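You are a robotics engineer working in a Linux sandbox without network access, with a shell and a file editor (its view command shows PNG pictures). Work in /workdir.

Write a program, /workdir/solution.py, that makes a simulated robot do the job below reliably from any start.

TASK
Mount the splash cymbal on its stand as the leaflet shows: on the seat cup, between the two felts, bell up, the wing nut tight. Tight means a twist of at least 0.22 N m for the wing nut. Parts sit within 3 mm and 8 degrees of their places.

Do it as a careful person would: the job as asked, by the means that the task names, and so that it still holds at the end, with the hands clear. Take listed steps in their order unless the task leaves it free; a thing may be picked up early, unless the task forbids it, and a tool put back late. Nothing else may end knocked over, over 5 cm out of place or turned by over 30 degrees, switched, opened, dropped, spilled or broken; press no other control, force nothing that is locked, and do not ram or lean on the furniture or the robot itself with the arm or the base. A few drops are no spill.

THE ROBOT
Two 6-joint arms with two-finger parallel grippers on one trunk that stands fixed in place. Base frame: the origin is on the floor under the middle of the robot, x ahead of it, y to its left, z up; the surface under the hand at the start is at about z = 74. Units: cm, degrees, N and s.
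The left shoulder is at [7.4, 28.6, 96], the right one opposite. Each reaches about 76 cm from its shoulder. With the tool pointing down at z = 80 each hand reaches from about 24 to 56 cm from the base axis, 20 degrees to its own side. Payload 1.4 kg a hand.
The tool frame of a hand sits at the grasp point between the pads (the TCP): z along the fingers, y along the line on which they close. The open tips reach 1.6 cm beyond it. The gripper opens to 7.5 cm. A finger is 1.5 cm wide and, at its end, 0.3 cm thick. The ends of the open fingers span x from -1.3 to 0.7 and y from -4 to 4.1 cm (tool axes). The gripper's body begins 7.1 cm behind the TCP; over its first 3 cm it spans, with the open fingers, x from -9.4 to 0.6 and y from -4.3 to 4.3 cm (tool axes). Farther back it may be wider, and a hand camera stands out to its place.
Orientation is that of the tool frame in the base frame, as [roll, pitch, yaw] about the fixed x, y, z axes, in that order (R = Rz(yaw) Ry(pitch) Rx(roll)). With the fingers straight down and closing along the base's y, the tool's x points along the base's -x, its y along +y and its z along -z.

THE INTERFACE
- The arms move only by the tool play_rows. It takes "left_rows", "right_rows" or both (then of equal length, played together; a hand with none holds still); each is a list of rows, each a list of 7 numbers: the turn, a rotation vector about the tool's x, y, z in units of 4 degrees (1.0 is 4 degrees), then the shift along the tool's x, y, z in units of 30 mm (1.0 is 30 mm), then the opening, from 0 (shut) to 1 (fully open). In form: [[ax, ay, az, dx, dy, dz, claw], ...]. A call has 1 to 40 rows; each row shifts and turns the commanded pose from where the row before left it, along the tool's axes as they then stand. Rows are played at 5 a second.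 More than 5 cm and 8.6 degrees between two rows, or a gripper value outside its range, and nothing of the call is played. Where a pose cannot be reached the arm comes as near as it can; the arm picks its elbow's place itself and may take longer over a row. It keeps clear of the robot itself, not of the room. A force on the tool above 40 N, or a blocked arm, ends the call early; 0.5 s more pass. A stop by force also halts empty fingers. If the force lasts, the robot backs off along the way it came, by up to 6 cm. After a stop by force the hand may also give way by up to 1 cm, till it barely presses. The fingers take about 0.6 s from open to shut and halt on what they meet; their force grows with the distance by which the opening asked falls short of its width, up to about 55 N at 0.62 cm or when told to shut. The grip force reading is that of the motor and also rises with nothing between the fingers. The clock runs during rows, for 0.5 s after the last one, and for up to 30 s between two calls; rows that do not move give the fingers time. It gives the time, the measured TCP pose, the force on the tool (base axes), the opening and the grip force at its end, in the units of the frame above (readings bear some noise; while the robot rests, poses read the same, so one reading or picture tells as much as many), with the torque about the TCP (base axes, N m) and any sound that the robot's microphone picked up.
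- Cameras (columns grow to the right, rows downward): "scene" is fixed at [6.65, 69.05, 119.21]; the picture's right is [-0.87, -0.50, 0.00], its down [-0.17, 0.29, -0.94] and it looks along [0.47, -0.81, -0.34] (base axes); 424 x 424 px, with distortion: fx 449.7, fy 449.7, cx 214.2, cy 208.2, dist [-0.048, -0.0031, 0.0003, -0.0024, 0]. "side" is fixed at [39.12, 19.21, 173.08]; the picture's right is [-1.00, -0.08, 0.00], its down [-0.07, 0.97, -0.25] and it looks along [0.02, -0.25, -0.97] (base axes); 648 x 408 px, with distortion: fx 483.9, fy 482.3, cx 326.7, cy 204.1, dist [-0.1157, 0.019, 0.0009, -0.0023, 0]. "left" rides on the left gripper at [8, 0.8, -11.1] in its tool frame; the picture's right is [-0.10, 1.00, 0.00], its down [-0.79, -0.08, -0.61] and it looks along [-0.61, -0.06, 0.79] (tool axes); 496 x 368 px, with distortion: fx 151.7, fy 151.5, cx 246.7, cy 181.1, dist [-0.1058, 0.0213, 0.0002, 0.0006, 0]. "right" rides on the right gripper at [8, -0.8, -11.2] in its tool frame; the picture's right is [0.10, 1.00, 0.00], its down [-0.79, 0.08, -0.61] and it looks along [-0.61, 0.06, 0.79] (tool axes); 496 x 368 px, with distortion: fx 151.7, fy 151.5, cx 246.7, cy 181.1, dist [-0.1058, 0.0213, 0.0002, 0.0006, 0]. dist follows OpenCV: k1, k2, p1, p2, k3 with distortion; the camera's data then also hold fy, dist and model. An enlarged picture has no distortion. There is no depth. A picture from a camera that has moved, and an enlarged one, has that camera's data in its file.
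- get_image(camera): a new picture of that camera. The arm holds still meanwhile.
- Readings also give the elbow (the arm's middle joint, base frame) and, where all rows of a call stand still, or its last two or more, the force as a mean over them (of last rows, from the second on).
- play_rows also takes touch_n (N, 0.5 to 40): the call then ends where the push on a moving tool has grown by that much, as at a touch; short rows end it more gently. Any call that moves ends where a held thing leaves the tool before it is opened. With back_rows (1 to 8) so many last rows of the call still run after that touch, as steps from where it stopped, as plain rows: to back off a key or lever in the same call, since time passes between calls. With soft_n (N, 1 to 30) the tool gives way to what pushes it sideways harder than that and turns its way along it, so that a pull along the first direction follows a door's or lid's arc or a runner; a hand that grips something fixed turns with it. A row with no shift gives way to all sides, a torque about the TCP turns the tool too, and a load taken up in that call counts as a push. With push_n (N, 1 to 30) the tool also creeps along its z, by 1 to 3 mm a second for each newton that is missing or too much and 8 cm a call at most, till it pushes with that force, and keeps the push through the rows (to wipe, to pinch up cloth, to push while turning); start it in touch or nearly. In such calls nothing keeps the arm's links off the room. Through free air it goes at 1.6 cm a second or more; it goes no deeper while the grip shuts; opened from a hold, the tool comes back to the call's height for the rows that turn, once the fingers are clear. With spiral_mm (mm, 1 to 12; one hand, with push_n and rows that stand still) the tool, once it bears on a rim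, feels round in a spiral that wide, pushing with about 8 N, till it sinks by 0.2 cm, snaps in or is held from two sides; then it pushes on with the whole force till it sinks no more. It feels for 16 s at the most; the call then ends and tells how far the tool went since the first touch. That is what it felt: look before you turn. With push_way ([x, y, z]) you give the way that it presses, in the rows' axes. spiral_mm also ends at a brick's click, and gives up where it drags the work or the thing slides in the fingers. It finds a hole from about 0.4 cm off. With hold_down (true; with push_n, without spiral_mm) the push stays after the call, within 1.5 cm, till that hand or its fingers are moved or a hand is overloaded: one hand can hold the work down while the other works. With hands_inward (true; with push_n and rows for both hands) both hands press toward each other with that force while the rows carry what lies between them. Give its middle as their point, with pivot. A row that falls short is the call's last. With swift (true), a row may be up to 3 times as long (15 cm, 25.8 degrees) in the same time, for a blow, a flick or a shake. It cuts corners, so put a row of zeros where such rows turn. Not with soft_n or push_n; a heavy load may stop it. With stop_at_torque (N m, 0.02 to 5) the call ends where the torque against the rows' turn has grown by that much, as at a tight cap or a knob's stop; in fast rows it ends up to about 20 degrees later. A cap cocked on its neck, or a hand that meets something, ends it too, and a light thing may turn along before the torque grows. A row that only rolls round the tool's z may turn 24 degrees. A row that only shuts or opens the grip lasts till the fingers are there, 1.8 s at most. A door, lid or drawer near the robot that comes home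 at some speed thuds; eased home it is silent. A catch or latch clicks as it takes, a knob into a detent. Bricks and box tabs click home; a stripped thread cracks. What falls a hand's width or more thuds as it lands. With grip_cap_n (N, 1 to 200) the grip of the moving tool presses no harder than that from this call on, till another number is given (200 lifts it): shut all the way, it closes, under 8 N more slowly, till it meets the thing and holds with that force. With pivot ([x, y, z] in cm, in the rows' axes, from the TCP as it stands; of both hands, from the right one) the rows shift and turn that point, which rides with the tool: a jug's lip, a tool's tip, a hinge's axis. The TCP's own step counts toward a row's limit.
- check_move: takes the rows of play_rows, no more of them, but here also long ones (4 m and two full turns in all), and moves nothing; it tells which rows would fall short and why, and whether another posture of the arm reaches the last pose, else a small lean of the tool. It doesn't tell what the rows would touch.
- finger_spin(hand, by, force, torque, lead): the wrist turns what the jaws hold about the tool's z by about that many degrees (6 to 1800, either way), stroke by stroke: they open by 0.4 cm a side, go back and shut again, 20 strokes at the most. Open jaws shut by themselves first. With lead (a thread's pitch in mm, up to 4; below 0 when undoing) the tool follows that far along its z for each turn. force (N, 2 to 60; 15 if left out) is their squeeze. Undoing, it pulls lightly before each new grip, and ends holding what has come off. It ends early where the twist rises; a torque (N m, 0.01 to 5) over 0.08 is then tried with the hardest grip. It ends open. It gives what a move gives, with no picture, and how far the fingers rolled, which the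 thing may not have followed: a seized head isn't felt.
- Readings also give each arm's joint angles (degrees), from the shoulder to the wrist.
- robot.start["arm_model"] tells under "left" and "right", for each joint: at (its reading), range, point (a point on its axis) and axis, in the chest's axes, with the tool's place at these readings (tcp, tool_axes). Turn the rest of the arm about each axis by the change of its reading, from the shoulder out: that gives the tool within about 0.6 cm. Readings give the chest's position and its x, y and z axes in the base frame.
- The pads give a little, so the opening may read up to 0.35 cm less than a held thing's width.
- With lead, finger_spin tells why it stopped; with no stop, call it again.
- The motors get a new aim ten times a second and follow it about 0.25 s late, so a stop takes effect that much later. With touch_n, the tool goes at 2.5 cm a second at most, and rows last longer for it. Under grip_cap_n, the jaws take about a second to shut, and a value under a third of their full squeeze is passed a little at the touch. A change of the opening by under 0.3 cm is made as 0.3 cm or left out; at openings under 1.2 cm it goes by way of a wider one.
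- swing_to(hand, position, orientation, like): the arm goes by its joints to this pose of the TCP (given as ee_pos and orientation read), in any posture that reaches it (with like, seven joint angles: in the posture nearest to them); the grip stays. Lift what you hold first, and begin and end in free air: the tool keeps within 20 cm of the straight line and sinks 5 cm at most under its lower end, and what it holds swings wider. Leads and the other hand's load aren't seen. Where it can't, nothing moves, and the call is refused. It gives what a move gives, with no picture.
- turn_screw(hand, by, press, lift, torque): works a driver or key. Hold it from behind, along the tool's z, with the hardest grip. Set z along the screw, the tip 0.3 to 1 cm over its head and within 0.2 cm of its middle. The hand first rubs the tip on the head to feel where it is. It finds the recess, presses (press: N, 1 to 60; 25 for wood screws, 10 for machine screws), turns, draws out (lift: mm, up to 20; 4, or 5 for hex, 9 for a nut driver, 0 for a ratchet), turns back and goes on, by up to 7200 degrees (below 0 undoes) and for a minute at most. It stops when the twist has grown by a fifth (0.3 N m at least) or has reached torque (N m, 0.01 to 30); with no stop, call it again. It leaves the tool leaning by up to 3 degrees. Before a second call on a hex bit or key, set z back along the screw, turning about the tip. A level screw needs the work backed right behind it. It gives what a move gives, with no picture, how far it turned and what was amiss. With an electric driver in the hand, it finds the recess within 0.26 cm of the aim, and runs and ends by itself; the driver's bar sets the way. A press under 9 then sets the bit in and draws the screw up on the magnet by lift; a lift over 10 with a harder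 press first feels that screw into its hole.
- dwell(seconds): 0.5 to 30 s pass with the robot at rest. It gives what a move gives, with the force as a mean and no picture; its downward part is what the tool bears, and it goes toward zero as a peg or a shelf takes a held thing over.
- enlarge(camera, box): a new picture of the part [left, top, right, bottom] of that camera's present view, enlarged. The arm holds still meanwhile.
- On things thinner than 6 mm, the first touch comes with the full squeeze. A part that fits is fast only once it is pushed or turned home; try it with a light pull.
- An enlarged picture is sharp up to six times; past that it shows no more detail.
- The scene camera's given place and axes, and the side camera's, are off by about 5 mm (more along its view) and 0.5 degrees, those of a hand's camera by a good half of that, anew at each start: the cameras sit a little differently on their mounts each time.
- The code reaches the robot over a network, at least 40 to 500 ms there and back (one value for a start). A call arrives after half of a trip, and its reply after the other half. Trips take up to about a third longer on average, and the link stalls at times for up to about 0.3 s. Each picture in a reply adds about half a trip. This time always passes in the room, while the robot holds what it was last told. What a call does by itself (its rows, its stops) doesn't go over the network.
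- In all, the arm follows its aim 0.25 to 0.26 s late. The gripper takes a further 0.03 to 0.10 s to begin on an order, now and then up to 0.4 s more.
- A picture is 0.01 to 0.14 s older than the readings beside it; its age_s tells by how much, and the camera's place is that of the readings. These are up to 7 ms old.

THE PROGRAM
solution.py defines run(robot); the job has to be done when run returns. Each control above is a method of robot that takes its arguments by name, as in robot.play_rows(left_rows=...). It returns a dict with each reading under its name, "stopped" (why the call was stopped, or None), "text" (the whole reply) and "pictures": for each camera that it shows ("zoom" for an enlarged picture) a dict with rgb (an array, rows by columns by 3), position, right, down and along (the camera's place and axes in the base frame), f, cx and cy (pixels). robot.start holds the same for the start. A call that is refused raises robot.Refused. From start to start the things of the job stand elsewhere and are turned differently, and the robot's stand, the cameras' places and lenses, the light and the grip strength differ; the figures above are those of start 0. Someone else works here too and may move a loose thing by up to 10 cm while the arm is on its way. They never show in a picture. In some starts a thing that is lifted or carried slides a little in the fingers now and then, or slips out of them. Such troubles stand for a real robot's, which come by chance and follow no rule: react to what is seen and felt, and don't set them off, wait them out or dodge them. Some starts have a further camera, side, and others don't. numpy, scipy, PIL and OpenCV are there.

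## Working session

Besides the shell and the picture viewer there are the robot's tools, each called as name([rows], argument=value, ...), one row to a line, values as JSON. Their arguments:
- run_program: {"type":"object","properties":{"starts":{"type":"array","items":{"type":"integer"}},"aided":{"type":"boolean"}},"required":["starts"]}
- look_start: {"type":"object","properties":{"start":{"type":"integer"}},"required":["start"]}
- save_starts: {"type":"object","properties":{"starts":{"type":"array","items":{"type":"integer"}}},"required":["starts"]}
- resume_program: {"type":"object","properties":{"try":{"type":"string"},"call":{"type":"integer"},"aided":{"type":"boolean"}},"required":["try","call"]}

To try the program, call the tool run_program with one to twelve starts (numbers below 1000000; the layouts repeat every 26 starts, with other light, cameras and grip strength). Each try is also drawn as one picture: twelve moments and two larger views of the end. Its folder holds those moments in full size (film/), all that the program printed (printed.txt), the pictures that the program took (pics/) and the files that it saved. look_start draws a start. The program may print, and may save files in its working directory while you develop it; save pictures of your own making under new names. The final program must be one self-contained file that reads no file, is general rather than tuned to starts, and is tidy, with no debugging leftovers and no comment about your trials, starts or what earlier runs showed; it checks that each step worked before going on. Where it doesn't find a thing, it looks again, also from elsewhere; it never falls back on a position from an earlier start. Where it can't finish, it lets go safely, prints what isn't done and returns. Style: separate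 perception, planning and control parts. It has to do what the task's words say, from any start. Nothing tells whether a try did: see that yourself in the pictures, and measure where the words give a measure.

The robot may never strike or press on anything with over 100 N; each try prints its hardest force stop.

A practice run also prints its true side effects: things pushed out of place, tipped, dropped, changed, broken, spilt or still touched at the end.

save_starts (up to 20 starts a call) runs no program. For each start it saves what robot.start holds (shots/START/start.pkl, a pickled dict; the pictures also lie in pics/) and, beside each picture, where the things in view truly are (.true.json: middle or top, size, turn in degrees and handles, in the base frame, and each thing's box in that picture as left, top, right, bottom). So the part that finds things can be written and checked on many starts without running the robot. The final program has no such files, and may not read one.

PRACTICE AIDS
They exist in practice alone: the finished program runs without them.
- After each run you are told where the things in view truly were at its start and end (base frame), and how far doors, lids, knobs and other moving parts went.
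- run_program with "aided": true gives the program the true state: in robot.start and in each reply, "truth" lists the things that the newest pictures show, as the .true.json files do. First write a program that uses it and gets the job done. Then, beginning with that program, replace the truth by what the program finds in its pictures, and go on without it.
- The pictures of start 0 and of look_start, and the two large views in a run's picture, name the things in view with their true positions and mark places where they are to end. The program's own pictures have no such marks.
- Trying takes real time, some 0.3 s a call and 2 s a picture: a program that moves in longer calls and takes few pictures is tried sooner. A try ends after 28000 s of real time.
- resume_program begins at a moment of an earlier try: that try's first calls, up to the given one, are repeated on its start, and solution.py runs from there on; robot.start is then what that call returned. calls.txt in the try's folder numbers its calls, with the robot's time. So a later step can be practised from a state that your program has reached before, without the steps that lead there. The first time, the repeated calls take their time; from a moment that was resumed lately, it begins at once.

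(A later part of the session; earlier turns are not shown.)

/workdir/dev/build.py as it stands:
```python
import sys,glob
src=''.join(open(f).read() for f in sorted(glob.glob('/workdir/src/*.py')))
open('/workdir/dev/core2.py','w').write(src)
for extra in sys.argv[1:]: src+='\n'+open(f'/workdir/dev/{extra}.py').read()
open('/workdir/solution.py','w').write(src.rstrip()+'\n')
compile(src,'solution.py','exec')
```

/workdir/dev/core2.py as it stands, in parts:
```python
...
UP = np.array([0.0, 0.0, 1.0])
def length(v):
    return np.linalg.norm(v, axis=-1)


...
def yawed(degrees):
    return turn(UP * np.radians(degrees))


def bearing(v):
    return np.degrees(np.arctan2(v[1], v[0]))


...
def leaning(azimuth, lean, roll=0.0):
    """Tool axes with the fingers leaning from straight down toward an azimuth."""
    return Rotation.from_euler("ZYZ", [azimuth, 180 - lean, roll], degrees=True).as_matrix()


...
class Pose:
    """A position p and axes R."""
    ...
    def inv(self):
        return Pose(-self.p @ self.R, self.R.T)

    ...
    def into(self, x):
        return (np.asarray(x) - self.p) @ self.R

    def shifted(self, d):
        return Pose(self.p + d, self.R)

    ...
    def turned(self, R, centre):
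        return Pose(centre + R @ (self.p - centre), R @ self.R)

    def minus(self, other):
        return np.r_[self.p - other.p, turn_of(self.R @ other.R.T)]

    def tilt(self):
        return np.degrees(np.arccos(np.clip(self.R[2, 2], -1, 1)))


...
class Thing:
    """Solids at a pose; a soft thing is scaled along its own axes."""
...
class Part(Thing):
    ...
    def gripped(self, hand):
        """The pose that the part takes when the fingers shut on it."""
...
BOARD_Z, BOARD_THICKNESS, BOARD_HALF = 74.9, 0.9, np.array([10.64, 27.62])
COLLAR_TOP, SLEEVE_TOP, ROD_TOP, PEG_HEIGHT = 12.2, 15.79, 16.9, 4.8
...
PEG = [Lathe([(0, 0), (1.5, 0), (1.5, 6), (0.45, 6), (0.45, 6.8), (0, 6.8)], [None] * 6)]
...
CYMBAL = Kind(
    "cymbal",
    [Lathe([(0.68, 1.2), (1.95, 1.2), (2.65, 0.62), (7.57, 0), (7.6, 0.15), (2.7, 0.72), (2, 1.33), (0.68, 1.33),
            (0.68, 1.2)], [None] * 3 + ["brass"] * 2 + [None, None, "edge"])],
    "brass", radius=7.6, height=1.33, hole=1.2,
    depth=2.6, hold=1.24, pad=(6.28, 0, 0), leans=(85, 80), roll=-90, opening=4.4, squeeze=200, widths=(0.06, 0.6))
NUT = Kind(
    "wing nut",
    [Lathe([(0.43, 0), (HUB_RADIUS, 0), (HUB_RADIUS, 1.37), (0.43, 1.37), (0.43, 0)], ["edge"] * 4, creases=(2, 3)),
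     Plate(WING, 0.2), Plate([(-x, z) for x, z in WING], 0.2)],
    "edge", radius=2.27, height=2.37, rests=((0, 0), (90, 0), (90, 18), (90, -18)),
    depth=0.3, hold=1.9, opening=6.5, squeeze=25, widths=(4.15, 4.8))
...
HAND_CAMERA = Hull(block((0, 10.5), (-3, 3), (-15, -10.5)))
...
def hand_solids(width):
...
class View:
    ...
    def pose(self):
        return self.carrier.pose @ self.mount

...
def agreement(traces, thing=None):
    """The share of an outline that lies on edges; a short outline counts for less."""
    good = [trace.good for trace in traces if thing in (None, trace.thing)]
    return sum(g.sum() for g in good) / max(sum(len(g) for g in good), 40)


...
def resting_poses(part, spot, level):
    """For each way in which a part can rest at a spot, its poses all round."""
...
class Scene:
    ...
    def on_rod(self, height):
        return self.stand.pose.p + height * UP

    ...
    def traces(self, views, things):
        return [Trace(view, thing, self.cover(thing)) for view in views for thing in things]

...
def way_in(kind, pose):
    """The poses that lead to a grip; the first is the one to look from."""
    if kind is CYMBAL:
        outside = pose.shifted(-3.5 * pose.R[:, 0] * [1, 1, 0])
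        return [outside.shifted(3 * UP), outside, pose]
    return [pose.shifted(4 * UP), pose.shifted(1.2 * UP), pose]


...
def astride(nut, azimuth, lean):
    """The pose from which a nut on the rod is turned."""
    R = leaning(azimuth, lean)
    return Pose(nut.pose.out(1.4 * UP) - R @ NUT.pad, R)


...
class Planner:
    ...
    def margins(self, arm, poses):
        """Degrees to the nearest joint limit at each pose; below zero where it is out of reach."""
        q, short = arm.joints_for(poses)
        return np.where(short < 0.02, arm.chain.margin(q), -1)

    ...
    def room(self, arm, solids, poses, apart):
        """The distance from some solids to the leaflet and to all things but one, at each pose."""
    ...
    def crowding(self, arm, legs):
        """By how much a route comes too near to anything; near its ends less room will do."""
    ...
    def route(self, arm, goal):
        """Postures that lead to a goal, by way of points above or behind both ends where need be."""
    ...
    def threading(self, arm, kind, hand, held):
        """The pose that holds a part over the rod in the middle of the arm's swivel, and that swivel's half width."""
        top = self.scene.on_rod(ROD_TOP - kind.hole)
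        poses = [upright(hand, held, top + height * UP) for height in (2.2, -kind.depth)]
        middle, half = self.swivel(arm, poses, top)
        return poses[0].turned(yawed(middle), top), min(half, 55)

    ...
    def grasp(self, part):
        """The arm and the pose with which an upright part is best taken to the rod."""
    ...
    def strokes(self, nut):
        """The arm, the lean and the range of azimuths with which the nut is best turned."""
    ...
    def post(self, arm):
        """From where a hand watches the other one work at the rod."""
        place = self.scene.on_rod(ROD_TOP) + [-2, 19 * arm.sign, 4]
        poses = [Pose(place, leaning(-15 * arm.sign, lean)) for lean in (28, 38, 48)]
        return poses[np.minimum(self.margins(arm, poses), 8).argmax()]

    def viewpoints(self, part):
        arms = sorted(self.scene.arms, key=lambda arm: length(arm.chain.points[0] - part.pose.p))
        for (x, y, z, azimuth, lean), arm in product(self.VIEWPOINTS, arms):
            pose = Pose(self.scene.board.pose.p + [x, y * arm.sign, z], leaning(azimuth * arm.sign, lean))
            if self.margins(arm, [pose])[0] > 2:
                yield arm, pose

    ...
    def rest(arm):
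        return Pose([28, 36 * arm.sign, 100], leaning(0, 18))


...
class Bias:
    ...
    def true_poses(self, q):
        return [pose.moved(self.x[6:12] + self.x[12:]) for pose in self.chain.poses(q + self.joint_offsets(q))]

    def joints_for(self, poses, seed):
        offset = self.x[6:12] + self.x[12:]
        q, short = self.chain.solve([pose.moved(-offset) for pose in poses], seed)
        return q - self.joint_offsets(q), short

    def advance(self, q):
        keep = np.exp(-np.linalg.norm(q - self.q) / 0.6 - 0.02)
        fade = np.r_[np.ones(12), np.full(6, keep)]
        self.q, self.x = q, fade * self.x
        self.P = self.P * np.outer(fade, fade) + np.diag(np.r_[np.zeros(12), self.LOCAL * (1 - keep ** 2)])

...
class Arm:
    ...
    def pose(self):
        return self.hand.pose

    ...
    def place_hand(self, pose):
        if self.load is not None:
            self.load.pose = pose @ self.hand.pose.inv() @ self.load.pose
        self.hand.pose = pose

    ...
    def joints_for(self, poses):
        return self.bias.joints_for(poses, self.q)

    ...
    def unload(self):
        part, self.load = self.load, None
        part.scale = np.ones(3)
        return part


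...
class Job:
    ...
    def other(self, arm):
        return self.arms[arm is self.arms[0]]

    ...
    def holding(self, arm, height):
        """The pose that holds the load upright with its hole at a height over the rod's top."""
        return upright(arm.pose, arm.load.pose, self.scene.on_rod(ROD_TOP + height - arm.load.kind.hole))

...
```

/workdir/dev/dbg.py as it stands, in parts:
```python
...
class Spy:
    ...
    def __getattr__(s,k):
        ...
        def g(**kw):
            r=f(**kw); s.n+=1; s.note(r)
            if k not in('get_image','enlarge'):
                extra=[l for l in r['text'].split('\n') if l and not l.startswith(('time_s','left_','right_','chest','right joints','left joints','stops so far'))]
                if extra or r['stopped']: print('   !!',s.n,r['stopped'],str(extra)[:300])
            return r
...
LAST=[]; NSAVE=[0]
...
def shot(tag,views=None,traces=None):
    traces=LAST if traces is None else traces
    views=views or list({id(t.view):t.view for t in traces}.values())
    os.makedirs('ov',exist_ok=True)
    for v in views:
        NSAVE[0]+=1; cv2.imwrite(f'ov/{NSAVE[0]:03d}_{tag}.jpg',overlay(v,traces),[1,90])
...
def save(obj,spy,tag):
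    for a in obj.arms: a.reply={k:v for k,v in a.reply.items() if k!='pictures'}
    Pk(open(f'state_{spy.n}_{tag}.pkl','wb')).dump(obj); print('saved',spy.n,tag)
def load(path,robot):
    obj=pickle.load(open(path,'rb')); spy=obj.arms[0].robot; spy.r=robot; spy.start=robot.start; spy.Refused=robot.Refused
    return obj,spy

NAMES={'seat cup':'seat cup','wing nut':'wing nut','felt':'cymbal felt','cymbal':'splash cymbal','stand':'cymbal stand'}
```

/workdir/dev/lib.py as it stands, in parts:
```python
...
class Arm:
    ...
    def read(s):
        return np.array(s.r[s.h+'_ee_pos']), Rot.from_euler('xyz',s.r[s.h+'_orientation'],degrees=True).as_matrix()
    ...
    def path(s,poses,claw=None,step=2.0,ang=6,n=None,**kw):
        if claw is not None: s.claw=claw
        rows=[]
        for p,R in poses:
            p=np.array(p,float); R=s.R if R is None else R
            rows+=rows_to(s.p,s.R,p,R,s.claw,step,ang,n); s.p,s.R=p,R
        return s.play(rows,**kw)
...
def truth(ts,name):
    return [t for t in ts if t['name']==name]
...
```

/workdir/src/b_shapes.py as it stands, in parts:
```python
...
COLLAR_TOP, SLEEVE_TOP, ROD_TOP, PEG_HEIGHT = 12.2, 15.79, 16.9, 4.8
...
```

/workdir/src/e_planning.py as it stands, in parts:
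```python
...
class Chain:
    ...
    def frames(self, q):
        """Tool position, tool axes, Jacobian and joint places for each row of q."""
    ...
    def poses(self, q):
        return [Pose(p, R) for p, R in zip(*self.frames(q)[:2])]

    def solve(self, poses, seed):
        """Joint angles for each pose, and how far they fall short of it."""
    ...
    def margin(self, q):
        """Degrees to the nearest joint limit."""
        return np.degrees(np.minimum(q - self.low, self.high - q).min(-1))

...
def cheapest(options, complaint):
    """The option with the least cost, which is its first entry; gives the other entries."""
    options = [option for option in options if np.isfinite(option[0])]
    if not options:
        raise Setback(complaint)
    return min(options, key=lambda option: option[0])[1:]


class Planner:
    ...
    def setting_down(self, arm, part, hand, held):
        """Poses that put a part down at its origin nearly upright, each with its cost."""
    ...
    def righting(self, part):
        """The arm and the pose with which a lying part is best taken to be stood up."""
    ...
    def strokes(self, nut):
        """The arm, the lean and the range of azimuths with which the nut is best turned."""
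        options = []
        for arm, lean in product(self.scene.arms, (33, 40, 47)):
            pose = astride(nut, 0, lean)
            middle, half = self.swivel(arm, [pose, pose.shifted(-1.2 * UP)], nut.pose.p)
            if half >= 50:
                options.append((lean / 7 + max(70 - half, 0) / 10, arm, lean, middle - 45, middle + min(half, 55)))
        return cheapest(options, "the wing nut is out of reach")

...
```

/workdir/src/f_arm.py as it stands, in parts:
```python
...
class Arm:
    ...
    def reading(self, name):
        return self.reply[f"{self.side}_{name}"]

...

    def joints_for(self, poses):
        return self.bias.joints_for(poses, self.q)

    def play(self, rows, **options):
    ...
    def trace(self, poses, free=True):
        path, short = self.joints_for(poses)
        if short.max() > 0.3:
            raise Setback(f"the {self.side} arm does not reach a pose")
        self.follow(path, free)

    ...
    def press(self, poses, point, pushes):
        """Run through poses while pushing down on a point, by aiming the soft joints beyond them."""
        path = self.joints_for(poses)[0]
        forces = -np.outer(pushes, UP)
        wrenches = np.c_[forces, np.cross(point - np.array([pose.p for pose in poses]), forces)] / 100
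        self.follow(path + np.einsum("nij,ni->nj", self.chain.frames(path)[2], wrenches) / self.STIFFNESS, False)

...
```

```bash
cd /workdir; cat > dev/t_plan.py <<'E'
import sys,json,glob,pickle,time; sys.path.insert(0,'/workdir/dev')
from core2 import *
np.set_printoptions(precision=1,suppress=True,linewidth=170)
class Rb: pass
def setq(a,q):
    a.q=q; a.bias.advance(q); a.place_hand(a.bias.true_poses(q)[0])
def setw(a,w): a.reply=dict(a.reply); a.reply[a.side+'_width']=w; a.hand.solids=hand_solids(w)
def make(k):
    r=Rb(); r.start=pickle.load(open(f'/workdir/shots/{k}/start.pkl','rb')); job=Job(r); sc=job.scene
    T={}
    for f in glob.glob(f'/workdir/shots/{k}/pics/*.true.json'):
        d=json.load(open(f)); d=d['things'] if isinstance(d,dict) else d
        for t in d:
            if not any(np.allclose(t['centre'],u['centre'],atol=.3) for u in T.setdefault(t['name'],[])): T[t['name']].append(t)
    S=np.array([*T['cymbal stand'][0]['centre'][:2],BOARD_Z]); sc.board.pose=Pose(S); sc.stand.pose=Pose(S); sc.stand.known=True
    fe=sorted(T['cymbal felt'],key=lambda t:length(np.array(t['centre'][:2])-S[:2]))
    for p,t in zip(sc.parts,[T['seat cup'][0],fe[0],T['splash cymbal'][0],fe[1],T['wing nut'][0]]):
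        p.pose=Pose([*t['centre'][:2],BOARD_Z+(PEG_HEIGHT if p.kind is CYMBAL else 0)],yawed(t['yaw'])); p.known=True; p.origin=p.pose.p
    sc.fixtures=[Thing(PEG,Pose(sc.parts[2].pose.p-PEG_HEIGHT*UP))]
    for a in job.arms: setq(a,a.joints_for([Pose([30,18*a.sign,99],leaning(-10*a.sign,18))])[0][0])
    return job
def go(job,a,P):
    t=time.time(); r=job.planner.route(a,P); c=job.planner.crowding(a,np.array([a.q,*r])) if r else 0
    if r: setq(a,r[-1])
    return f'[{len(r)} c{c:.1f} {time.time()-t:.1f}s]'
def al(P): return f'az {bearing(P.R[:,2]):.0f} lean {np.degrees(np.arccos(-P.R[2,2])):.0f}'
if __name__=='__main__':
  for k in map(int,sys.argv[1:]):
    job=make(k); sc=job.scene; pl=job.planner; print('start',k,sc.stand.pose.p,[pl.margins(a,[pl.post(a),pl.rest(a)]) for a in job.arms],len(list(pl.viewpoints(sc.stand))))
    for p in sc.parts:
      try:
        t=time.time(); a,P=pl.grasp(p); t=time.time()-t; o=job.other(a); s=go(job,o,pl.post(o)); setw(a,p.kind.opening); s+=go(job,a,way_in(p.kind,P)[0])
        m=pl.margins(a,[P])[0]; room=pl.room(a,hand_solids(p.kind.opening)+[HAND_CAMERA],way_in(p.kind,P),p).min()
        setq(a,a.joints_for([P])[0][0]); a.load=p; p.pose=p.gripped(a.pose); setw(a,sum(p.kind.widths)/2); setq(a,a.joints_for([P.shifted(5*UP)])[0][0])
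        H,half=pl.threading(a,p.kind,a.pose,p.pose); H=H.turned(yawed(half*(p.kind is NUT)),sc.stand.pose.p); s+=go(job,a,H)
        print(f'   {p.kind.name:9s}',a.side,al(P),f'm {m:.0f} room {room:.1f} {t:.1f}s ->',al(H),half,s)
        setq(a,a.joints_for([job.holding(a,-p.kind.depth)])[0][0]); a.unload(); p.pose=Pose(sc.on_rod(p.seat),p.pose.R); p.mounted=True; setw(a,p.kind.opening); setq(a,a.joints_for([way_in(p.kind,a.pose)[0]])[0][0])
      except Setback as e: print('   FAIL',p.kind.name,e); a.load=None
    p.pose=Pose(sc.on_rod(16.6)); a,*r=pl.strokes(p); print('   strokes',a.side,r,go(job,job.other(a),pl.rest(job.other(a))),go(job,a,astride(p,r[1]+45,r[0]).shifted(2.5*UP)))
E
time python3 dev/t_plan.py 0 1 2 3 4 5 6 7 8 9 10 11 12 2>&1 | cut -c1-170
```

```text
start 0 [45.  -3.  74.9] [array([46.8, 22.4]), array([46. , 22.4])] 6
   seat cup  right az 80 lean 32 m 56 room 4.2 0.9s -> az 35 lean 32 55 [1 c0.0 0.0s][1 c0.0 0.1s][2 c0.0 0.2s]
   felt      right az -10 lean 32 m 70 room 1.6 0.7s -> az 35 lean 32 55 [0 c0.0 0.0s][3 c0.0 0.2s][3 c0.0 0.2s]
   cymbal    left az -60 lean 85 m 14 room 4.0 0.3s -> az -71 lean 85 35.0 [1 c0.0 0.0s][1 c0.0 0.1s][2 c0.0 0.1s]
   felt      right az -30 lean 32 m 63 room 2.4 0.7s -> az 35 lean 32 55 [1 c0.0 0.1s][1 c0.0 0.1s][3 c0.0 0.3s]
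   wing nut  right az 25 lean 32 m 36 room 5.0 0.3s -> az 90 lean 32 55 [0 c0.0 0.0s][3 c0.0 0.1s][2 c0.0 0.3s]
   strokes right [33, np.float64(-10.0), np.float64(90.0)] [1 c0.0 0.1s] [2 c0.0 0.1s]
start 1 [50.  -3.  74.9] [array([44.3, 22.4]), array([43.1, 22.4])] 6
   seat cup  right az -20 lean 32 m 62 room 3.9 0.8s -> az 32 lean 32 55 [1 c0.0 0.1s][1 c0.0 0.0s][2 c0.0 0.2s]
   felt      right az 30 lean 32 m 73 room 1.5 0.6s -> az 30 lean 32 55 [0 c0.0 0.0s][2 c0.0 0.1s][2 c0.0 0.1s]
   cymbal    left az -60 lean 85 m 23 room 4.0 0.3s -> az -38 lean 85 55 [1 c0.0 0.0s][1 c0.0 0.1s][3 c0.0 0.4s]
   felt      right az -10 lean 32 m 74 room 5.1 0.6s -> az 30 lean 32 55 [1 c0.0 0.1s][1 c0.0 0.0s][3 c0.0 0.2s]
   wing nut  right az 25 lean 32 m 49 room 5.2 0.3s -> az 88 lean 32 55 [0 c0.0 0.0s][3 c0.0 0.1s][2 c0.0 0.2s]
   strokes right [33, np.float64(-12.5), np.float64(87.5)] [1 c0.0 0.1s] [2 c0.0 0.1s]
start 2 [50.   2.  74.9] [array([43.4, 22.4]), array([44.2, 22.4])] 6
   seat cup  right az -10 lean 32 m 66 room 3.8 0.8s -> az 35 lean 32 40.0 [1 c0.0 0.1s][1 c0.0 0.0s][2 c0.0 0.2s]
   felt      right az 20 lean 32 m 68 room 2.3 0.7s -> az 35 lean 32 45.0 [0 c0.0 0.0s][3 c0.0 0.1s][2 c0.0 0.1s]
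   cymbal    left az -50 lean 85 m 17 room 4.1 0.3s -> az -61 lean 85 35.0 [1 c0.0 0.1s][1 c0.0 0.1s][2 c0.0 0.1s]
   felt      right az -10 lean 32 m 74 room 3.8 0.6s -> az 35 lean 32 45.0 [1 c0.0 0.1s][1 c0.0 0.0s][3 c0.0 0.2s]
   wing nut  right az 25 lean 39 m 43 room 5.6 0.3s -> az 90 lean 39 55.0 [0 c0.0 0.0s][3 c0.0 0.2s][2 c0.0 0.2s]
Traceback (most recent call last):
  File "/workdir/dev/t_plan.py", line 39, in <module>
    p.pose=Pose(sc.on_rod(16.6)); a,*r=pl.strokes(p); print('   strokes',a.side,r,go(job,job.other(a),pl.rest(job.other(a))),go(job,a,astride(p,r[1]+45,r[0]).shifted(2.5*
                                                                                  ~~^^^^^^^^^^^^^^^^^^^^^^^^^^^^^^^^^^^^^^^^
  File "/workdir/dev/t_plan.py", line 23, in go
    t=time.time(); r=job.planner.route(a,P); c=job.planner.crowding(a,np.array([a.q,*r])) if r else 0
                     ~~~~~~~~~~~~~~~~~^^^^^
  File "/workdir/dev/core2.py", line 901, in route
    raise Setback(f"the {arm.side} arm does not reach its goal")
core2.Setback: the right arm does not reach its goal
real	0m15.787s
user	0m15.782s
sys	0m0.145s
```

```bash
cd /workdir; python3 - <<'E'
p='/workdir/src/e_planning.py'; s=open(p).read()
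s=s.replace('''            if half >= 50:
''','''            if half >= 50 and self.margins(arm, [astride(nut, middle, lean).shifted(3 * UP)])[0] > 2:
''')
open(p,'w').write(s)
E
python3 dev/build.py; time python3 dev/t_plan.py 2 3 4 5 6 7 8 9 10 11 12 2>&1 | sed 's/np.float64//g; s/array//g' | cut -c1-130
```

```text
start 2 [50.   2.  74.9] [([43.4, 22.4]), ([44.2, 22.4])] 6
   seat cup  right az -10 lean 32 m 66 room 3.8 0.8s -> az 35 lean 32 40.0 [1 c0.0 0.1s][1 c0.0 0.1s][2 c0.0 0.2s]
   felt      right az 20 lean 32 m 68 room 2.3 0.7s -> az 35 lean 32 45.0 [0 c0.0 0.0s][3 c0.0 0.1s][2 c0.0 0.1s]
   cymbal    left az -50 lean 85 m 17 room 4.1 0.3s -> az -61 lean 85 35.0 [1 c0.0 0.1s][1 c0.0 0.1s][2 c0.0 0.2s]
   felt      right az -10 lean 32 m 74 room 3.8 0.6s -> az 35 lean 32 45.0 [1 c0.0 0.1s][1 c0.0 0.0s][3 c0.0 0.2s]
   wing nut  right az 25 lean 39 m 43 room 5.6 0.3s -> az 90 lean 39 55.0 [0 c0.0 0.0s][3 c0.0 0.2s][2 c0.0 0.2s]
Traceback (most recent call last):
  File "/workdir/dev/t_plan.py", line 39, in <module>
    p.pose=Pose(sc.on_rod(16.6)); a,*r=pl.strokes(p); print('   strokes',a.side,r,go(job,job.other(a),pl.rest(job.other(a))),go(jo
                                                                                  ~~^^^^^^^^^^^^^^^^^^^^^^^^^^^^^^^^^^^^^^^^
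  File "/workdir/dev/t_plan.py", line 23, in go
    t=time.time(); r=job.planner.route(a,P); c=job.planner.crowding(a,np.([a.q,*r])) if r else 0
                     ~~~~~~~~~~~~~~~~~^^^^^
  File "/workdir/dev/core2.py", line 901, in route
    raise Setback(f"the {arm.side} arm does not reach its goal")
core2.Setback: the right arm does not reach its goal
real	0m5.183s
user	0m5.318s
sys	0m0.068s
```

```bash
cd /workdir; cat > /tmp/t.py <<'E'
import sys; sys.path.insert(0,'/workdir/dev')
from t_plan import *
job=make(2); sc=job.scene; pl=job.planner; n=sc.parts[4]; n.pose=Pose(sc.on_rod(16.6))
for a in job.arms:
  for lean in (33,40,47):
    for up in (0,2.5,3):
        q,s=a.joints_for([astride(n,az,lean).shifted(up*UP) for az in range(-120,121,15)])
        print(a.side,lean,up,np.where(s<.02,a.chain.margin(q),-s).round(1))
print(pl.strokes(n))
E
python3 /tmp/t.py
```

```text
right 33 0 [-19.7 -15.9 -12.5  -9.8  -8.3  -5.5  -2.5  17.   32.   40.2  43.9  43.5  39.   29.7  11.9  -2.   -5.1]
right 33 2.5 [-20.6 -16.5 -12.1 -11.4  -9.7  -6.7  -2.2  -2.   24.9  33.9  37.9  37.4  32.6  22.2  -0.6  -2.2  -6.3]
right 33 3 [-20.6 -16.6 -12.4 -11.7 -10.   -6.9  -2.3  -0.9  23.2  32.6  36.6  36.1  31.2  20.4  -0.8  -2.4  -6.5]
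right 40 0 [-21.1 -17.2 -13.7 -10.3  -8.6  -5.1  -1.6  30.4  45.6  54.6  58.6  58.2  53.2  43.1  26.3  -1.1  -4.9]
right 40 2.5 [-21.8 -17.7 -13.2 -11.8 -10.3  -6.6  -2.6  23.3  39.8  49.   53.2  52.7  47.7  37.2  18.5  -2.2  -6.3]
right 40 3 [-21.9 -17.8 -13.4 -12.1 -10.5  -6.9  -2.8  21.7  38.5  47.9  52.   51.6  46.5  36.   16.6  -2.4  -6.6]
right 47 0 [-22.5 -18.5 -14.9 -12.6  -9.2  -4.8  12.1  41.4  58.   68.1  72.5  72.   66.6  55.6  37.1  -2.3  -4.8]
right 47 2.5 [-23.  -19.  -15.6 -12.2 -11.   -6.3  -1.8  35.6  52.9  62.9  67.2  66.8  61.4  50.2  31.   -1.3  -6.3]
right 47 3 [-23.1 -19.1 -14.4 -12.5 -11.3  -6.6  -2.1  34.3  51.8  61.8  66.2  65.7  60.3  49.1  29.6  -1.5  -6.6]
left 33 0 [ -5.8  -1.4  18.3  32.6  41.8  46.8  48.1  45.6  39.3  28.6  11.8  -6.1  -8.3 -10.2 -12.9 -15.5 -19.1]
left 33 2.5 [ -7.3  -3.7   9.7  26.2  35.9  41.2  42.4  39.9  33.3  21.9  -0.6  -7.4 -10.1 -12.  -12.1 -16.5 -20. ]
left 33 3 [ -7.5  -4.    7.3  24.9  34.7  40.   41.3  38.7  32.   20.4  -4.   -7.5 -10.4 -12.3 -12.5 -16.6 -20.2]
left 40 0 [ -9.5  -1.8  27.4  43.9  54.6  60.4  61.8  59.   51.6  39.2  20.3  -5.3  -8.4 -12.6 -14.  -16.8 -20.5]
left 40 2.5 [ -7.3  -2.6  20.9  38.2  49.1  55.   56.4  53.6  46.1  33.4  12.8  -6.9 -10.2 -12.3 -14.8 -17.7 -21.4]
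left 40 3 [ -7.6  -3.   19.4  37.1  48.   53.9  55.3  52.5  45.   32.1  11.   -7.2 -10.6 -12.6 -14.9 -17.8 -21.6]
left 47 0 [-10.4   5.4  35.8  53.4  64.2  73.6  75.1  72.   60.3  49.5  27.6  -4.8 -10.2 -13.2 -15.1 -18.  -21.9]
left 47 2.5 [-11.3  -5.8  30.   49.6  61.9  68.3  69.8  66.7  58.5  44.1  21.3  -6.3 -10.6 -12.5 -15.8 -18.9 -22.7]
left 47 3 [ -6.   -1.9  28.8  48.5  60.8  67.2  68.7  65.7  57.5  43.   20.   -6.6 -11.  -12.8 -16.  -19.  -22.9]
(<core2.Arm object at 0x7fe2b3781d10>, 33, np.float64(-77.5), np.float64(22.5))
```

```bash
cd /workdir; cat > /tmp/t.py <<'E'
import sys; sys.path.insert(0,'/workdir/dev')
from t_plan import *
job=make(2); a=job.arms[0]; c=a.chain; rng=np.random.default_rng(0)
q=rng.uniform(c.low+.03,c.high-.03,(60000,6)); q[:,0]=rng.uniform(-1.2,.8,len(q))
p,R,_,_=c.frames(q); ok=(p[:,0]>25)&(p[:,2]>75)&(p[:,2]<105)&(R[:,2,2]<0.1); q=q[ok][:2000]; P=c.poses(q); print(len(q), np.degrees(c.home), np.degrees(c.low),np.degrees(c.high))
for name,seed in [('cur',a.q),('home',c.home),('mid',(c.low+c.high)/2*[0,1,1,1,1,1]),('n1',np.radians([0,30,70,30,90,0])),('n2',np.radians([0,40,60,0,90,0])),('rand',q[::-1])]:
    t=time.time(); s,e=c.solve(P,seed); print(name,(e<.02).mean(),(abs(s-q).max(1)<.01).mean(),(c.margin(s)[e<.02]<c.margin(q)[e<.02]-1).mean(),time.time()-t)
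E
python3 /tmp/t.py
```

```text
2000 [27.2  9.2 95.2 75.  89.4 27.1] [-148.  -88.    2.  -88.    2. -118.] [173. 118. 175.  88. 178. 118.]
cur 0.987 0.947 0.001519756838905775 0.33022141456604004
home 0.9875 0.9475 0.0015189873417721519 0.31313014030456543
mid 0.981 0.9405 0.0005096839959225281 0.3148379325866699
n1 0.9845 0.943 0.0025393600812595226 0.31857728958129883
n2 0.9775 0.9365 0.0025575447570332483 0.31354737281799316
rand 0.869 0.836 0.0023014959723820483 0.3059713840484619
```

```bash
cd /workdir; python3 - <<'E'
p='/workdir/src/f_arm.py'; s=open(p).read()
s=s.replace('''    def joints_for(self, poses):
        return self.bias.joints_for(poses, self.q)
''','''    def joints_for(self, poses, nearby=False):
        return self.bias.joints_for(poses, self.q if nearby else self.chain.home)
''')
s=s.replace("path, short = self.joints_for(poses)","path, short = self.joints_for(poses, nearby=True)").replace("path = self.joints_for(poses)[0]","path = self.joints_for(poses, nearby=True)[0]")
open(p,'w').write(s)
E
python3 dev/build.py; time python3 dev/t_plan.py 2 3 4 5 6 7 8 9 10 11 12 2>&1 | sed 's/np.float64//g; s/array//g' | cut -c1-130
```

```text
start 2 [50.   2.  74.9] [([43.4, 22.4]), ([44.2, 22.4])] 6
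   seat cup  right az -10 lean 32 m 66 room 3.8 0.9s -> az 35 lean 32 40.0 [1 c0.0 0.1s][1 c0.0 0.1s][2 c0.0 0.2s]
   felt      right az 20 lean 32 m 68 room 2.3 0.7s -> az 35 lean 32 45.0 [0 c0.0 0.0s][3 c0.0 0.1s][2 c0.0 0.1s]
   cymbal    left az -50 lean 85 m 17 room 4.1 0.3s -> az -61 lean 85 35.0 [1 c0.0 0.1s][1 c0.0 0.1s][2 c0.0 0.2s]
   felt      right az -10 lean 32 m 74 room 3.8 0.6s -> az 35 lean 32 45.0 [1 c0.0 0.1s][1 c0.0 0.0s][3 c0.0 0.2s]
   wing nut  right az 25 lean 39 m 43 room 5.6 0.3s -> az 90 lean 39 55.0 [0 c0.0 0.0s][3 c0.0 0.2s][2 c0.0 0.3s]
   strokes left [33, (-77.5), (22.5)] [1 c0.0 0.1s] [2 c0.0 0.1s]
start 3 [45.   2.  74.9] [([46.2, 22.4]), ([46.7, 22.4])] 6
   seat cup  right az -20 lean 32 m 62 room 4.1 1.0s -> az 40 lean 32 55 [1 c0.0 0.1s][1 c0.0 0.1s][2 c0.0 0.2s]
   felt      right az 40 lean 32 m 73 room 3.1 0.8s -> az 40 lean 32 55 [0 c0.0 0.0s][3 c0.0 0.2s][2 c0.0 0.1s]
   cymbal    left az -60 lean 85 m 15 room 4.0 0.3s -> az -71 lean 85 30.0 [1 c0.0 0.1s][1 c0.0 0.1s][2 c0.0 0.1s]
   felt      right az 50 lean 32 m 67 room 3.1 0.7s -> az 40 lean 32 55 [1 c0.0 0.1s][1 c0.0 0.1s][3 c0.0 0.2s]
   wing nut  right az 25 lean 32 m 38 room 5.0 0.3s -> az 93 lean 32 55 [0 c0.0 0.0s][3 c0.0 0.2s][2 c0.0 0.2s]
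   strokes right [33, (-5.0), (95.0)] [1 c0.0 0.0s] [2 c0.0 0.1s]
start 4 [45.   7.  74.9] [([44.7, 22.4]), ([46.6, 22.4])] 6
   seat cup  right az -20 lean 32 m 60 room 2.2 0.9s -> az 45 lean 32 45.0 [1 c0.0 0.0s][1 c0.0 0.0s][2 c0.0 0.1s]
   felt      right az 30 lean 32 m 74 room 2.6 0.8s -> az 45 lean 32 50.0 [0 c0.0 0.0s][3 c0.0 0.2s][2 c0.0 0.1s]
   cymbal    left az -50 lean 85 m 16 room 4.1 0.3s -> az -71 lean 85 25.0 [1 c0.0 0.1s][1 c0.0 0.1s][2 c0.0 0.2s]
   felt      right az -10 lean 32 m 68 room 3.5 0.6s -> az 45 lean 32 50.0 [1 c0.0 0.1s][1 c0.0 0.0s][3 c0.0 0.2s]
   wing nut  right az 25 lean 39 m 35 room 5.5 0.4s -> az 97 lean 39 55 [0 c0.0 0.0s][3 c0.0 0.2s][2 c0.0 0.3s]
   strokes left [33, (-75.0), (25.0)] [1 c0.0 0.1s] [2 c0.0 0.1s]
start 5 [40.   7.  74.9] [([46. , 22.4]), ([46.8, 22.4])] 6
   seat cup  right az 90 lean 32 m 56 room 3.7 1.1s -> az 48 lean 32 55 [1 c0.0 0.1s][1 c0.0 0.1s][2 c0.0 0.2s]
   felt      right az 60 lean 32 m 69 room 3.3 1.0s -> az 48 lean 32 55 [0 c0.0 0.0s][2 c0.0 0.1s][2 c0.0 0.1s]
   cymbal    left az -50 lean 80 m 16 room 4.1 0.3s -> az -71 lean 80 30.0 [1 c0.0 0.1s][1 c0.0 0.1s][2 c0.0 0.2s]
   felt      right az 80 lean 32 m 61 room 2.3 0.9s -> az 48 lean 32 55 [1 c0.0 0.1s][1 c0.0 0.1s][3 c0.0 0.2s]
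   wing nut  right az 25 lean 32 m 32 room 5.2 0.6s -> az 102 lean 32 55 [0 c0.0 0.0s][3 c0.0 0.2s][2 c0.0 0.3s]
   strokes right [33, (2.5), (102.5)] [1 c0.0 0.1s] [2 c0.0 0.1s]
start 6 [40.   7.  74.9] [([46. , 22.4]), ([46.8, 22.4])] 6
   seat cup  right az 90 lean 32 m 58 room 3.8 1.0s -> az 48 lean 32 55 [1 c0.0 0.1s][1 c0.0 0.1s][2 c0.0 0.2s]
   felt      right az 0 lean 32 m 70 room 2.8 1.0s -> az 47 lean 32 55 [0 c0.0 0.0s][3 c0.0 0.2s][2 c0.0 0.1s]
   cymbal    left az -50 lean 80 m 16 room 4.1 0.3s -> az -71 lean 80 30.0 [1 c0.0 0.1s][1 c0.0 0.1s][2 c0.0 0.2s]
   felt      right az -30 lean 32 m 58 room 3.4 0.8s -> az 47 lean 32 55 [1 c0.0 0.1s][1 c0.0 0.1s][2 c0.0 0.2s]
   wing nut  right az 25 lean 32 m 32 room 5.2 0.6s -> az 102 lean 32 55 [0 c0.0 0.0s][3 c0.0 0.2s][2 c0.0 0.3s]
   strokes right [33, (2.5), (102.5)] [1 c0.0 0.1s] [2 c0.0 0.1s]
start 7 [45.   7.  74.9] [([44.7, 22.4]), ([46.6, 22.4])] 6
   seat cup  right az -10 lean 32 m 64 room 2.7 1.0s -> az 45 lean 32 45.0 [1 c0.0 0.1s][1 c0.0 0.0s][2 c0.0 0.2s]
   felt      right az 50 lean 32 m 73 room 1.6 0.9s -> az 45 lean 32 50.0 [0 c0.0 0.0s][2 c0.0 0.1s][2 c0.0 0.1s]
   cymbal    left az -50 lean 85 m 16 room 4.1 0.3s -> az -71 lean 85 25.0 [1 c0.0 0.1s][1 c0.0 0.1s][2 c0.0 0.2s]
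   felt      right az 40 lean 32 m 74 room 5.1 0.7s -> az 45 lean 32 50.0 [1 c0.0 0.1s][1 c0.0 0.0s][3 c0.0 0.2s]
   wing nut  right az 25 lean 39 m 35 room 5.5 0.4s -> az 97 lean 39 55 [0 c0.0 0.0s][3 c0.0 0.2s][2 c0.0 0.3s]
   strokes left [33, (-75.0), (25.0)] [1 c0.0 0.1s] [2 c0.0 0.1s]
start 8 [45.   2.  74.9] [([46.2, 22.4]), ([46.7, 22.4])] 6
   seat cup  right az 80 lean 32 m 61 room 4.4 1.0s -> az 40 lean 32 55 [1 c0.0 0.1s][1 c0.0 0.1s][2 c0.0 0.2s]
   felt      right az 40 lean 32 m 73 room 2.3 0.8s -> az 40 lean 32 55 [0 c0.0 0.0s][3 c0.0 0.2s][3 c0.0 0.1s]
   cymbal    left az -60 lean 85 m 15 room 4.0 0.3s -> az -71 lean 85 30.0 [1 c0.0 0.1s][1 c0.0 0.1s][2 c0.0 0.1s]
   felt      right az 50 lean 32 m 67 room 2.7 0.7s -> az 40 lean 32 55 [1 c0.0 0.1s][1 c0.0 0.1s][3 c0.0 0.2s]
   wing nut  right az -32 lean 32 m 48 room 6.3 0.4s -> az 95 lean 32 55 [0 c0.0 0.0s][2 c0.0 0.2s][2 c0.0 0.4s]
   strokes right [33, (-5.0), (95.0)] [1 c0.0 0.1s] [2 c0.0 0.1s]
start 9 [50.   2.  74.9] [([43.4, 22.4]), ([44.2, 22.4])] 6
   seat cup  right az -10 lean 32 m 66 room 3.8 0.9s -> az 35 lean 32 40.0 [1 c0.0 0.1s][1 c0.0 0.1s][2 c0.0 0.2s]
   felt      right az 20 lean 32 m 69 room 2.6 0.8s -> az 35 lean 32 45.0 [0 c0.0 0.0s][3 c0.0 0.2s][3 c0.0 0.1s]
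   cymbal    left az -50 lean 85 m 17 room 4.1 0.3s -> az -61 lean 85 35.0 [1 c0.0 0.1s][1 c0.0 0.1s][2 c0.0 0.2s]
   felt      right az -10 lean 32 m 73 room 3.6 0.7s -> az 35 lean 32 45.0 [1 c0.0 0.1s][1 c0.0 0.0s][3 c0.0 0.2s]
   wing nut  right az 25 lean 39 m 43 room 5.6 0.3s -> az 90 lean 39 55.0 [0 c0.0 0.0s][3 c0.0 0.2s][2 c0.0 0.2s]
   strokes left [33, (-77.5), (22.5)] [1 c0.0 0.1s] [2 c0.0 0.1s]
start 10 [45.  -3.  74.9] [([46.8, 22.4]), ([46. , 22.4])] 6
   seat cup  right az 80 lean 32 m 56 room 4.5 0.8s -> az 35 lean 32 55 [1 c0.0 0.0s][1 c0.0 0.1s][2 c0.0 0.2s]
   felt      right az -10 lean 32 m 70 room 2.6 0.7s -> az 35 lean 32 55 [0 c0.0 0.0s][3 c0.0 0.2s][3 c0.0 0.1s]
   cymbal    left az -60 lean 85 m 14 room 4.0 0.3s -> az -71 lean 85 35.0 [1 c0.0 0.1s][1 c0.0 0.1s][2 c0.0 0.2s]
   felt      right az 50 lean 32 m 65 room 2.7 0.7s -> az 35 lean 32 55 [1 c0.0 0.1s][1 c0.0 0.1s][3 c0.0 0.3s]
   wing nut  right az 22 lean 32 m 37 room 4.6 0.4s -> az 90 lean 32 55 [0 c0.0 0.0s][2 c0.0 0.2s][2 c0.0 0.3s]
   strokes right [33, (-10.0), (90.0)] [1 c0.0 0.1s] [2 c0.0 0.1s]
start 11 [50.  -8.  74.9] [([44.1, 22.4]), ([40.8, 22.4])] 6
   seat cup  right az 70 lean 32 m 60 room 5.6 0.8s -> az 25 lean 32 55 [1 c0.0 0.1s][1 c0.0 0.1s][2 c0.0 0.2s]
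   felt      right az 10 lean 32 m 75 room 2.7 0.7s -> az 27 lean 32 55 [0 c0.0 0.0s][3 c0.0 0.2s][3 c0.0 0.1s]
   cymbal    left az -60 lean 85 m 20 room 4.0 0.3s -> az -38 lean 85 55 [1 c0.0 0.1s][1 c0.0 0.1s][3 c0.0 0.4s]
   felt      right az -20 lean 32 m 74 room 4.4 0.7s -> az 27 lean 32 55 [1 c0.0 0.1s][1 c0.0 0.0s][3 c0.0 0.2s]
   wing nut  right az 25 lean 32 m 49 room 5.2 0.4s -> az 83 lean 32 55 [0 c0.0 0.0s][2 c0.0 0.1s][2 c0.0 0.3s]
   strokes right [33, (-20.0), (80.0)] [1 c0.0 0.1s] [2 c0.0 0.1s]
start 12 [45.   7.  74.9] [([44.7, 22.5]), ([46.6, 22.5])] 6
   seat cup  right az 80 lean 32 m 64 room 5.2 1.1s -> az 45 lean 32 45.0 [1 c0.0 0.1s][1 c0.0 0.1s][2 c0.0 0.2s]
   felt      right az 30 lean 32 m 75 room 1.6 0.9s -> az 45 lean 32 50.0 [0 c0.0 0.0s][3 c0.0 0.2s][2 c0.0 0.1s]
   cymbal    left az -50 lean 85 m 16 room 4.1 0.3s -> az -71 lean 85 25.0 [1 c0.0 0.1s][1 c0.0 0.1s][2 c0.0 0.2s]
   felt      right az -10 lean 32 m 70 room 2.0 0.7s -> az 45 lean 32 50.0 [1 c0.0 0.1s][1 c0.0 0.0s][3 c0.0 0.2s]
   wing nut  right az 61 lean 39 m 49 room 7.7 0.4s -> az 99 lean 39 55 [0 c0.0 0.0s][2 c0.0 0.2s][2 c0.0 0.3s]
   strokes left [33, (-75.0), (25.0)] [1 c0.0 0.1s] [2 c0.0 0.1s]
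real	1m3.496s
user	1m3.419s
sys	0m0.181s
```

```bash
cd /workdir; cat > dev/t_right.py <<'E'
import sys; sys.path.insert(0,'/workdir/dev')
from t_plan import *
for k,i in eval(sys.argv[1]):
    job=make(k); sc=job.scene; pl=job.planner; n=sc.parts[i]; spot=n.pose.p; print('start',k,n.kind.name,spot)
    G=list(resting_poses(n,spot,BOARD_Z))[int(sys.argv[2]) if len(sys.argv)>2 else 1]
    out=[]
    for P in G:
        n.pose=P; t=time.time()
        try:
            a,H=pl.righting(n); D,=cheapest(pl.setting_down(a,n,H,n.pose),''); res=(D@H.inv()@n.pose).tilt()
            sg=lambda P:np.degrees(np.arctan2(-P.R[2,0],-P.R[2,2]))
            out.append(f'{bearing(P.R[:,2]):.0f}:{a.side[0]}{sg(H):.0f}>{sg(D):.0f} r{res:.0f} m{pl.margins(a,[H,D]).min():.0f}')
        except Setback: out.append(f'{bearing(P.R[:,2]):.0f}:FAIL')
    print('   ',' | '.join(out),f'{time.time()-t:.1f}s')
E
time python3 dev/t_right.py "[(8,4),(5,4),(11,4),(12,4)]"
```

```text
start 8 wing nut [ 40.9 -21.1  74.9]
    -90:r-35>55 r0 m35 | -70:r-35>55 r0 m35 | -50:r-35>55 r0 m16 | -30:r-20>50 r20 m22 | -10:r-20>50 r20 m15 | 10:r-20>50 r20 m12 | 30:r-20>50 r20 m13 | 50:r-20>50 r20 m19 | 70:r-20>50 r20 m28 | 90:r-28>52 r10 m33 | 110:r42>-48 r0 m16 | 130:r42>-48 r0 m39 | 150:r42>-48 r0 m39 | 170:r42>-48 r0 m30 | -170:r42>-48 r0 m26 | -150:r42>-48 r0 m28 | -130:r42>-48 r0 m34 | -110:r42>-48 r0 m39 0.6s
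start 5 wing nut [ 35.  -14.   74.9]
    -90:r46>-44 r0 m42 | -70:r-35>55 r0 m35 | -50:r-35>55 r0 m34 | -30:r-35>55 r0 m18 | -10:r-20>50 r20 m26 | 10:r-20>50 r20 m21 | 30:r-20>50 r20 m19 | 50:l42>-48 r0 m24 | 70:l42>-48 r0 m20 | 90:r-28>52 r10 m27 | 110:l46>-44 r0 m26 | 130:r42>-48 r0 m21 | 150:r46>-44 r0 m41 | 170:r42>-48 r0 m29 | -170:r42>-48 r0 m22 | -150:r42>-48 r0 m19 | -130:r42>-48 r0 m22 | -110:r42>-48 r0 m30 0.4s
start 11 wing nut [ 45.  -29.   74.9]
    -90:r-35>55 r0 m38 | -70:r-35>55 r0 m16 | -50:r-20>50 r20 m19 | -30:r-20>50 r20 m9 | -10:FAIL | 10:FAIL | 30:FAIL | 50:r-20>50 r20 m17 | 70:r-20>50 r20 m29 | 90:r-28>52 r10 m39 | 110:r42>-48 r0 m34 | 130:r42>-48 r0 m33 | 150:r42>-48 r0 m40 | 170:r42>-48 r0 m34 | -170:r42>-48 r0 m33 | -150:r42>-48 r0 m39 | -130:r42>-48 r0 m41 | -110:r42>-48 r0 m33 0.6s
start 12 wing nut [ 42.8 -15.2  74.9]
    -90:r-35>55 r0 m28 | -70:r-35>55 r0 m38 | -50:FAIL | -30:r-20>50 r20 m18 | -10:FAIL | 10:FAIL | 30:FAIL | 50:FAIL | 70:l42>-38 r10 m8 | 90:r-35>55 r0 m11 | 110:r-35>55 r0 m33 | 130:r46>-44 r0 m23 | 150:r42>-48 r0 m31 | 170:r42>-48 r0 m39 | -170:r42>-48 r0 m24 | -150:r42>-48 r0 m31 | -130:r42>-48 r0 m39 | -110:r42>-48 r0 m24 0.3s
real	0m28.366s
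user	0m28.390s
sys	0m0.048s
```

```bash
cd /workdir; python3 - <<'E'
s=open('dev/dbg.py').read()
s=s.replace("'stops so far'))]","'stops so far')) and 'stops so far' not in l]")
s=s.replace("if extra or r['stopped']: print('   !!',s.n,r['stopped'],str(extra)[:300])","if extra or r['stopped']: print('   !!',s.n,str(extra)[:300])")
s=s[:s.index("NAMES=")]
s+='''NAMES={'seat cup':'seat cup','wing nut':'wing nut','felt':'cymbal felt','cymbal':'splash cymbal','stand':'cymbal stand'}
SPY=[None]
def al(P): return f'az{bearing(P.R[:,2]):.0f} l{np.degrees(np.arccos(-P.R[2,2])):.0f}'
def log(*a): print(f'#{SPY[0].n}',*a)
def tru(p):
    T=SPY[0].truth.get(NAMES[p.kind.name])
    if not T: return ''
    t=min(T,key=lambda t:length(np.array(t['centre'])-p.middle)); return f"| truth {t['centre']} y{t['yaw']} t{t['tilt']}"
def hook(cls,name,after=None,before=None):
    f=getattr(cls,name)
    def g(*a,**k):
        c=before(*a,**k) if before else None
        r=f(*a,**k)
        if after: after(r,c,*a,**k)
        return r
    setattr(cls,name,g)
BEST=[0]
hook(Scene,'best_of',lambda r,c,*a:BEST.__setitem__(0,r))
def _find(r,c,s,p,a,w): log('find',p.kind.name,a.side[0],r,f'{BEST[0]:.2f}',p.middle,f't{p.pose.tilt():.0f} y{bearing(p.pose.R[:,0]):.0f}',tru(p)); shot('find_'+p.kind.name,traces=s.traces([LAST[0].view],[p]) if LAST else []); (not r) and shot('findwide',[w],[])
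hook(Scene,'find',_find)
hook(Scene,'find_board',lambda r,c,s,v:(log('board',r,s.board.pose.p,f'{bearing(s.board.pose.R[:,0]):.1f} {agreement(LAST):.2f}'),shot('board')))
def _look(r,c,s,a):
    b,t=agreement(LAST,s.board),agreement(LAST,s.stand); d=a.pose.minus(c)
    if b<.62 or t<.4 or length(d[:3])>.5 or VERB: log('look',a.side[0],f'board {b:.2f} stand {t:.2f} d',d[:3],np.degrees(d[3:])); shot('look',[r])
hook(Scene,'look',_look,lambda s,a:a.pose)
hook(Scene,'confirm',lambda r,c,s,p,a,w:(log('confirm',p.kind.name,a.side[0],al(a.pose),r,f'{agreement(LAST):.2f}',p.pose.p-c.p,f't{p.pose.tilt():.0f}'),shot('confirm')),lambda s,p,a,w:p.pose)
def _gauge(r,c,s,p,arms,groups=None):
    log('gauge',p.kind.name,r,f'{agreement(LAST,p):.2f} rod {agreement(LAST,s.stand):.2f} hole',p.hole-s.on_rod(ROD_TOP),f't{p.pose.tilt():.1f} y{bearing(p.pose.R[:,0]):.0f} d',p.pose.p-c.p,tru(p))
    if len(arms)>1 or agreement(LAST,p)<.6 or VERB: shot('gauge',[v for v in {id(t.view):t.view for t in LAST}.values() if v.f[0]>160])
hook(Scene,'gauge',_gauge,lambda s,p,*a:p.pose)
hook(Arm,'take',lambda r,c,a,p:log('take',r,'w',a.width,'F',a.reading('wrist_force'),'off',c),lambda a,p:a.pose.into(p.hold)-p.kind.pad)
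hook(Job,'lower',lambda r,c,j,a:log('lower',r,al(a.pose),'F',a.reading('wrist_force'),'w',a.width))
hook(Job,'engage',lambda r,c,j,a,g:log('engage',r,RISE))
TW=[]; RISE=[0]
hook(Arm,'move',lambda r,c,a,*x,**k:RISE.__setitem__(0,round(float(a.pose.p[2]-c),2)),lambda a,*x,**k:a.pose.p[2])
hook(Arm,'press',lambda r,c,a,*x:TW.append((a.reading('torque')[2],*a.reading('wrist_force'))))
def _screw(r,c,j,a,g):
    T=np.array(TW); log('screw',a.side[0],r,c,'->',al(a.pose),'w',a.width,'T',T[:,0],'Fz',T[-1,3],f'lat {length(T[:,1:3]).max():.1f}',SPY[0].T('cymbal stand')); TW.clear()
hook(Job,'screw',_screw,lambda j,a,g:al(a.pose))
def _step(j,step,*a):
    if SAVE: save(j,SPY[0],step.__name__+(str(j.scene.parts.index(a[0])) if a else ''))
hook(Job,'persevere',None,_step)
VERB=False; SAVE=True
_run=run
def run(robot):
    SPY[0]=Spy(robot); _run(SPY[0]); log('end',SPY[0].r.dwell(seconds=.5)['time_s'])
def resume(robot,path):
    job,SPY[0]=load(path,robot); return job
'''
open('dev/dbg.py','w').write(s)
E
python3 dev/build.py dbg
```

```text
(no output)
```

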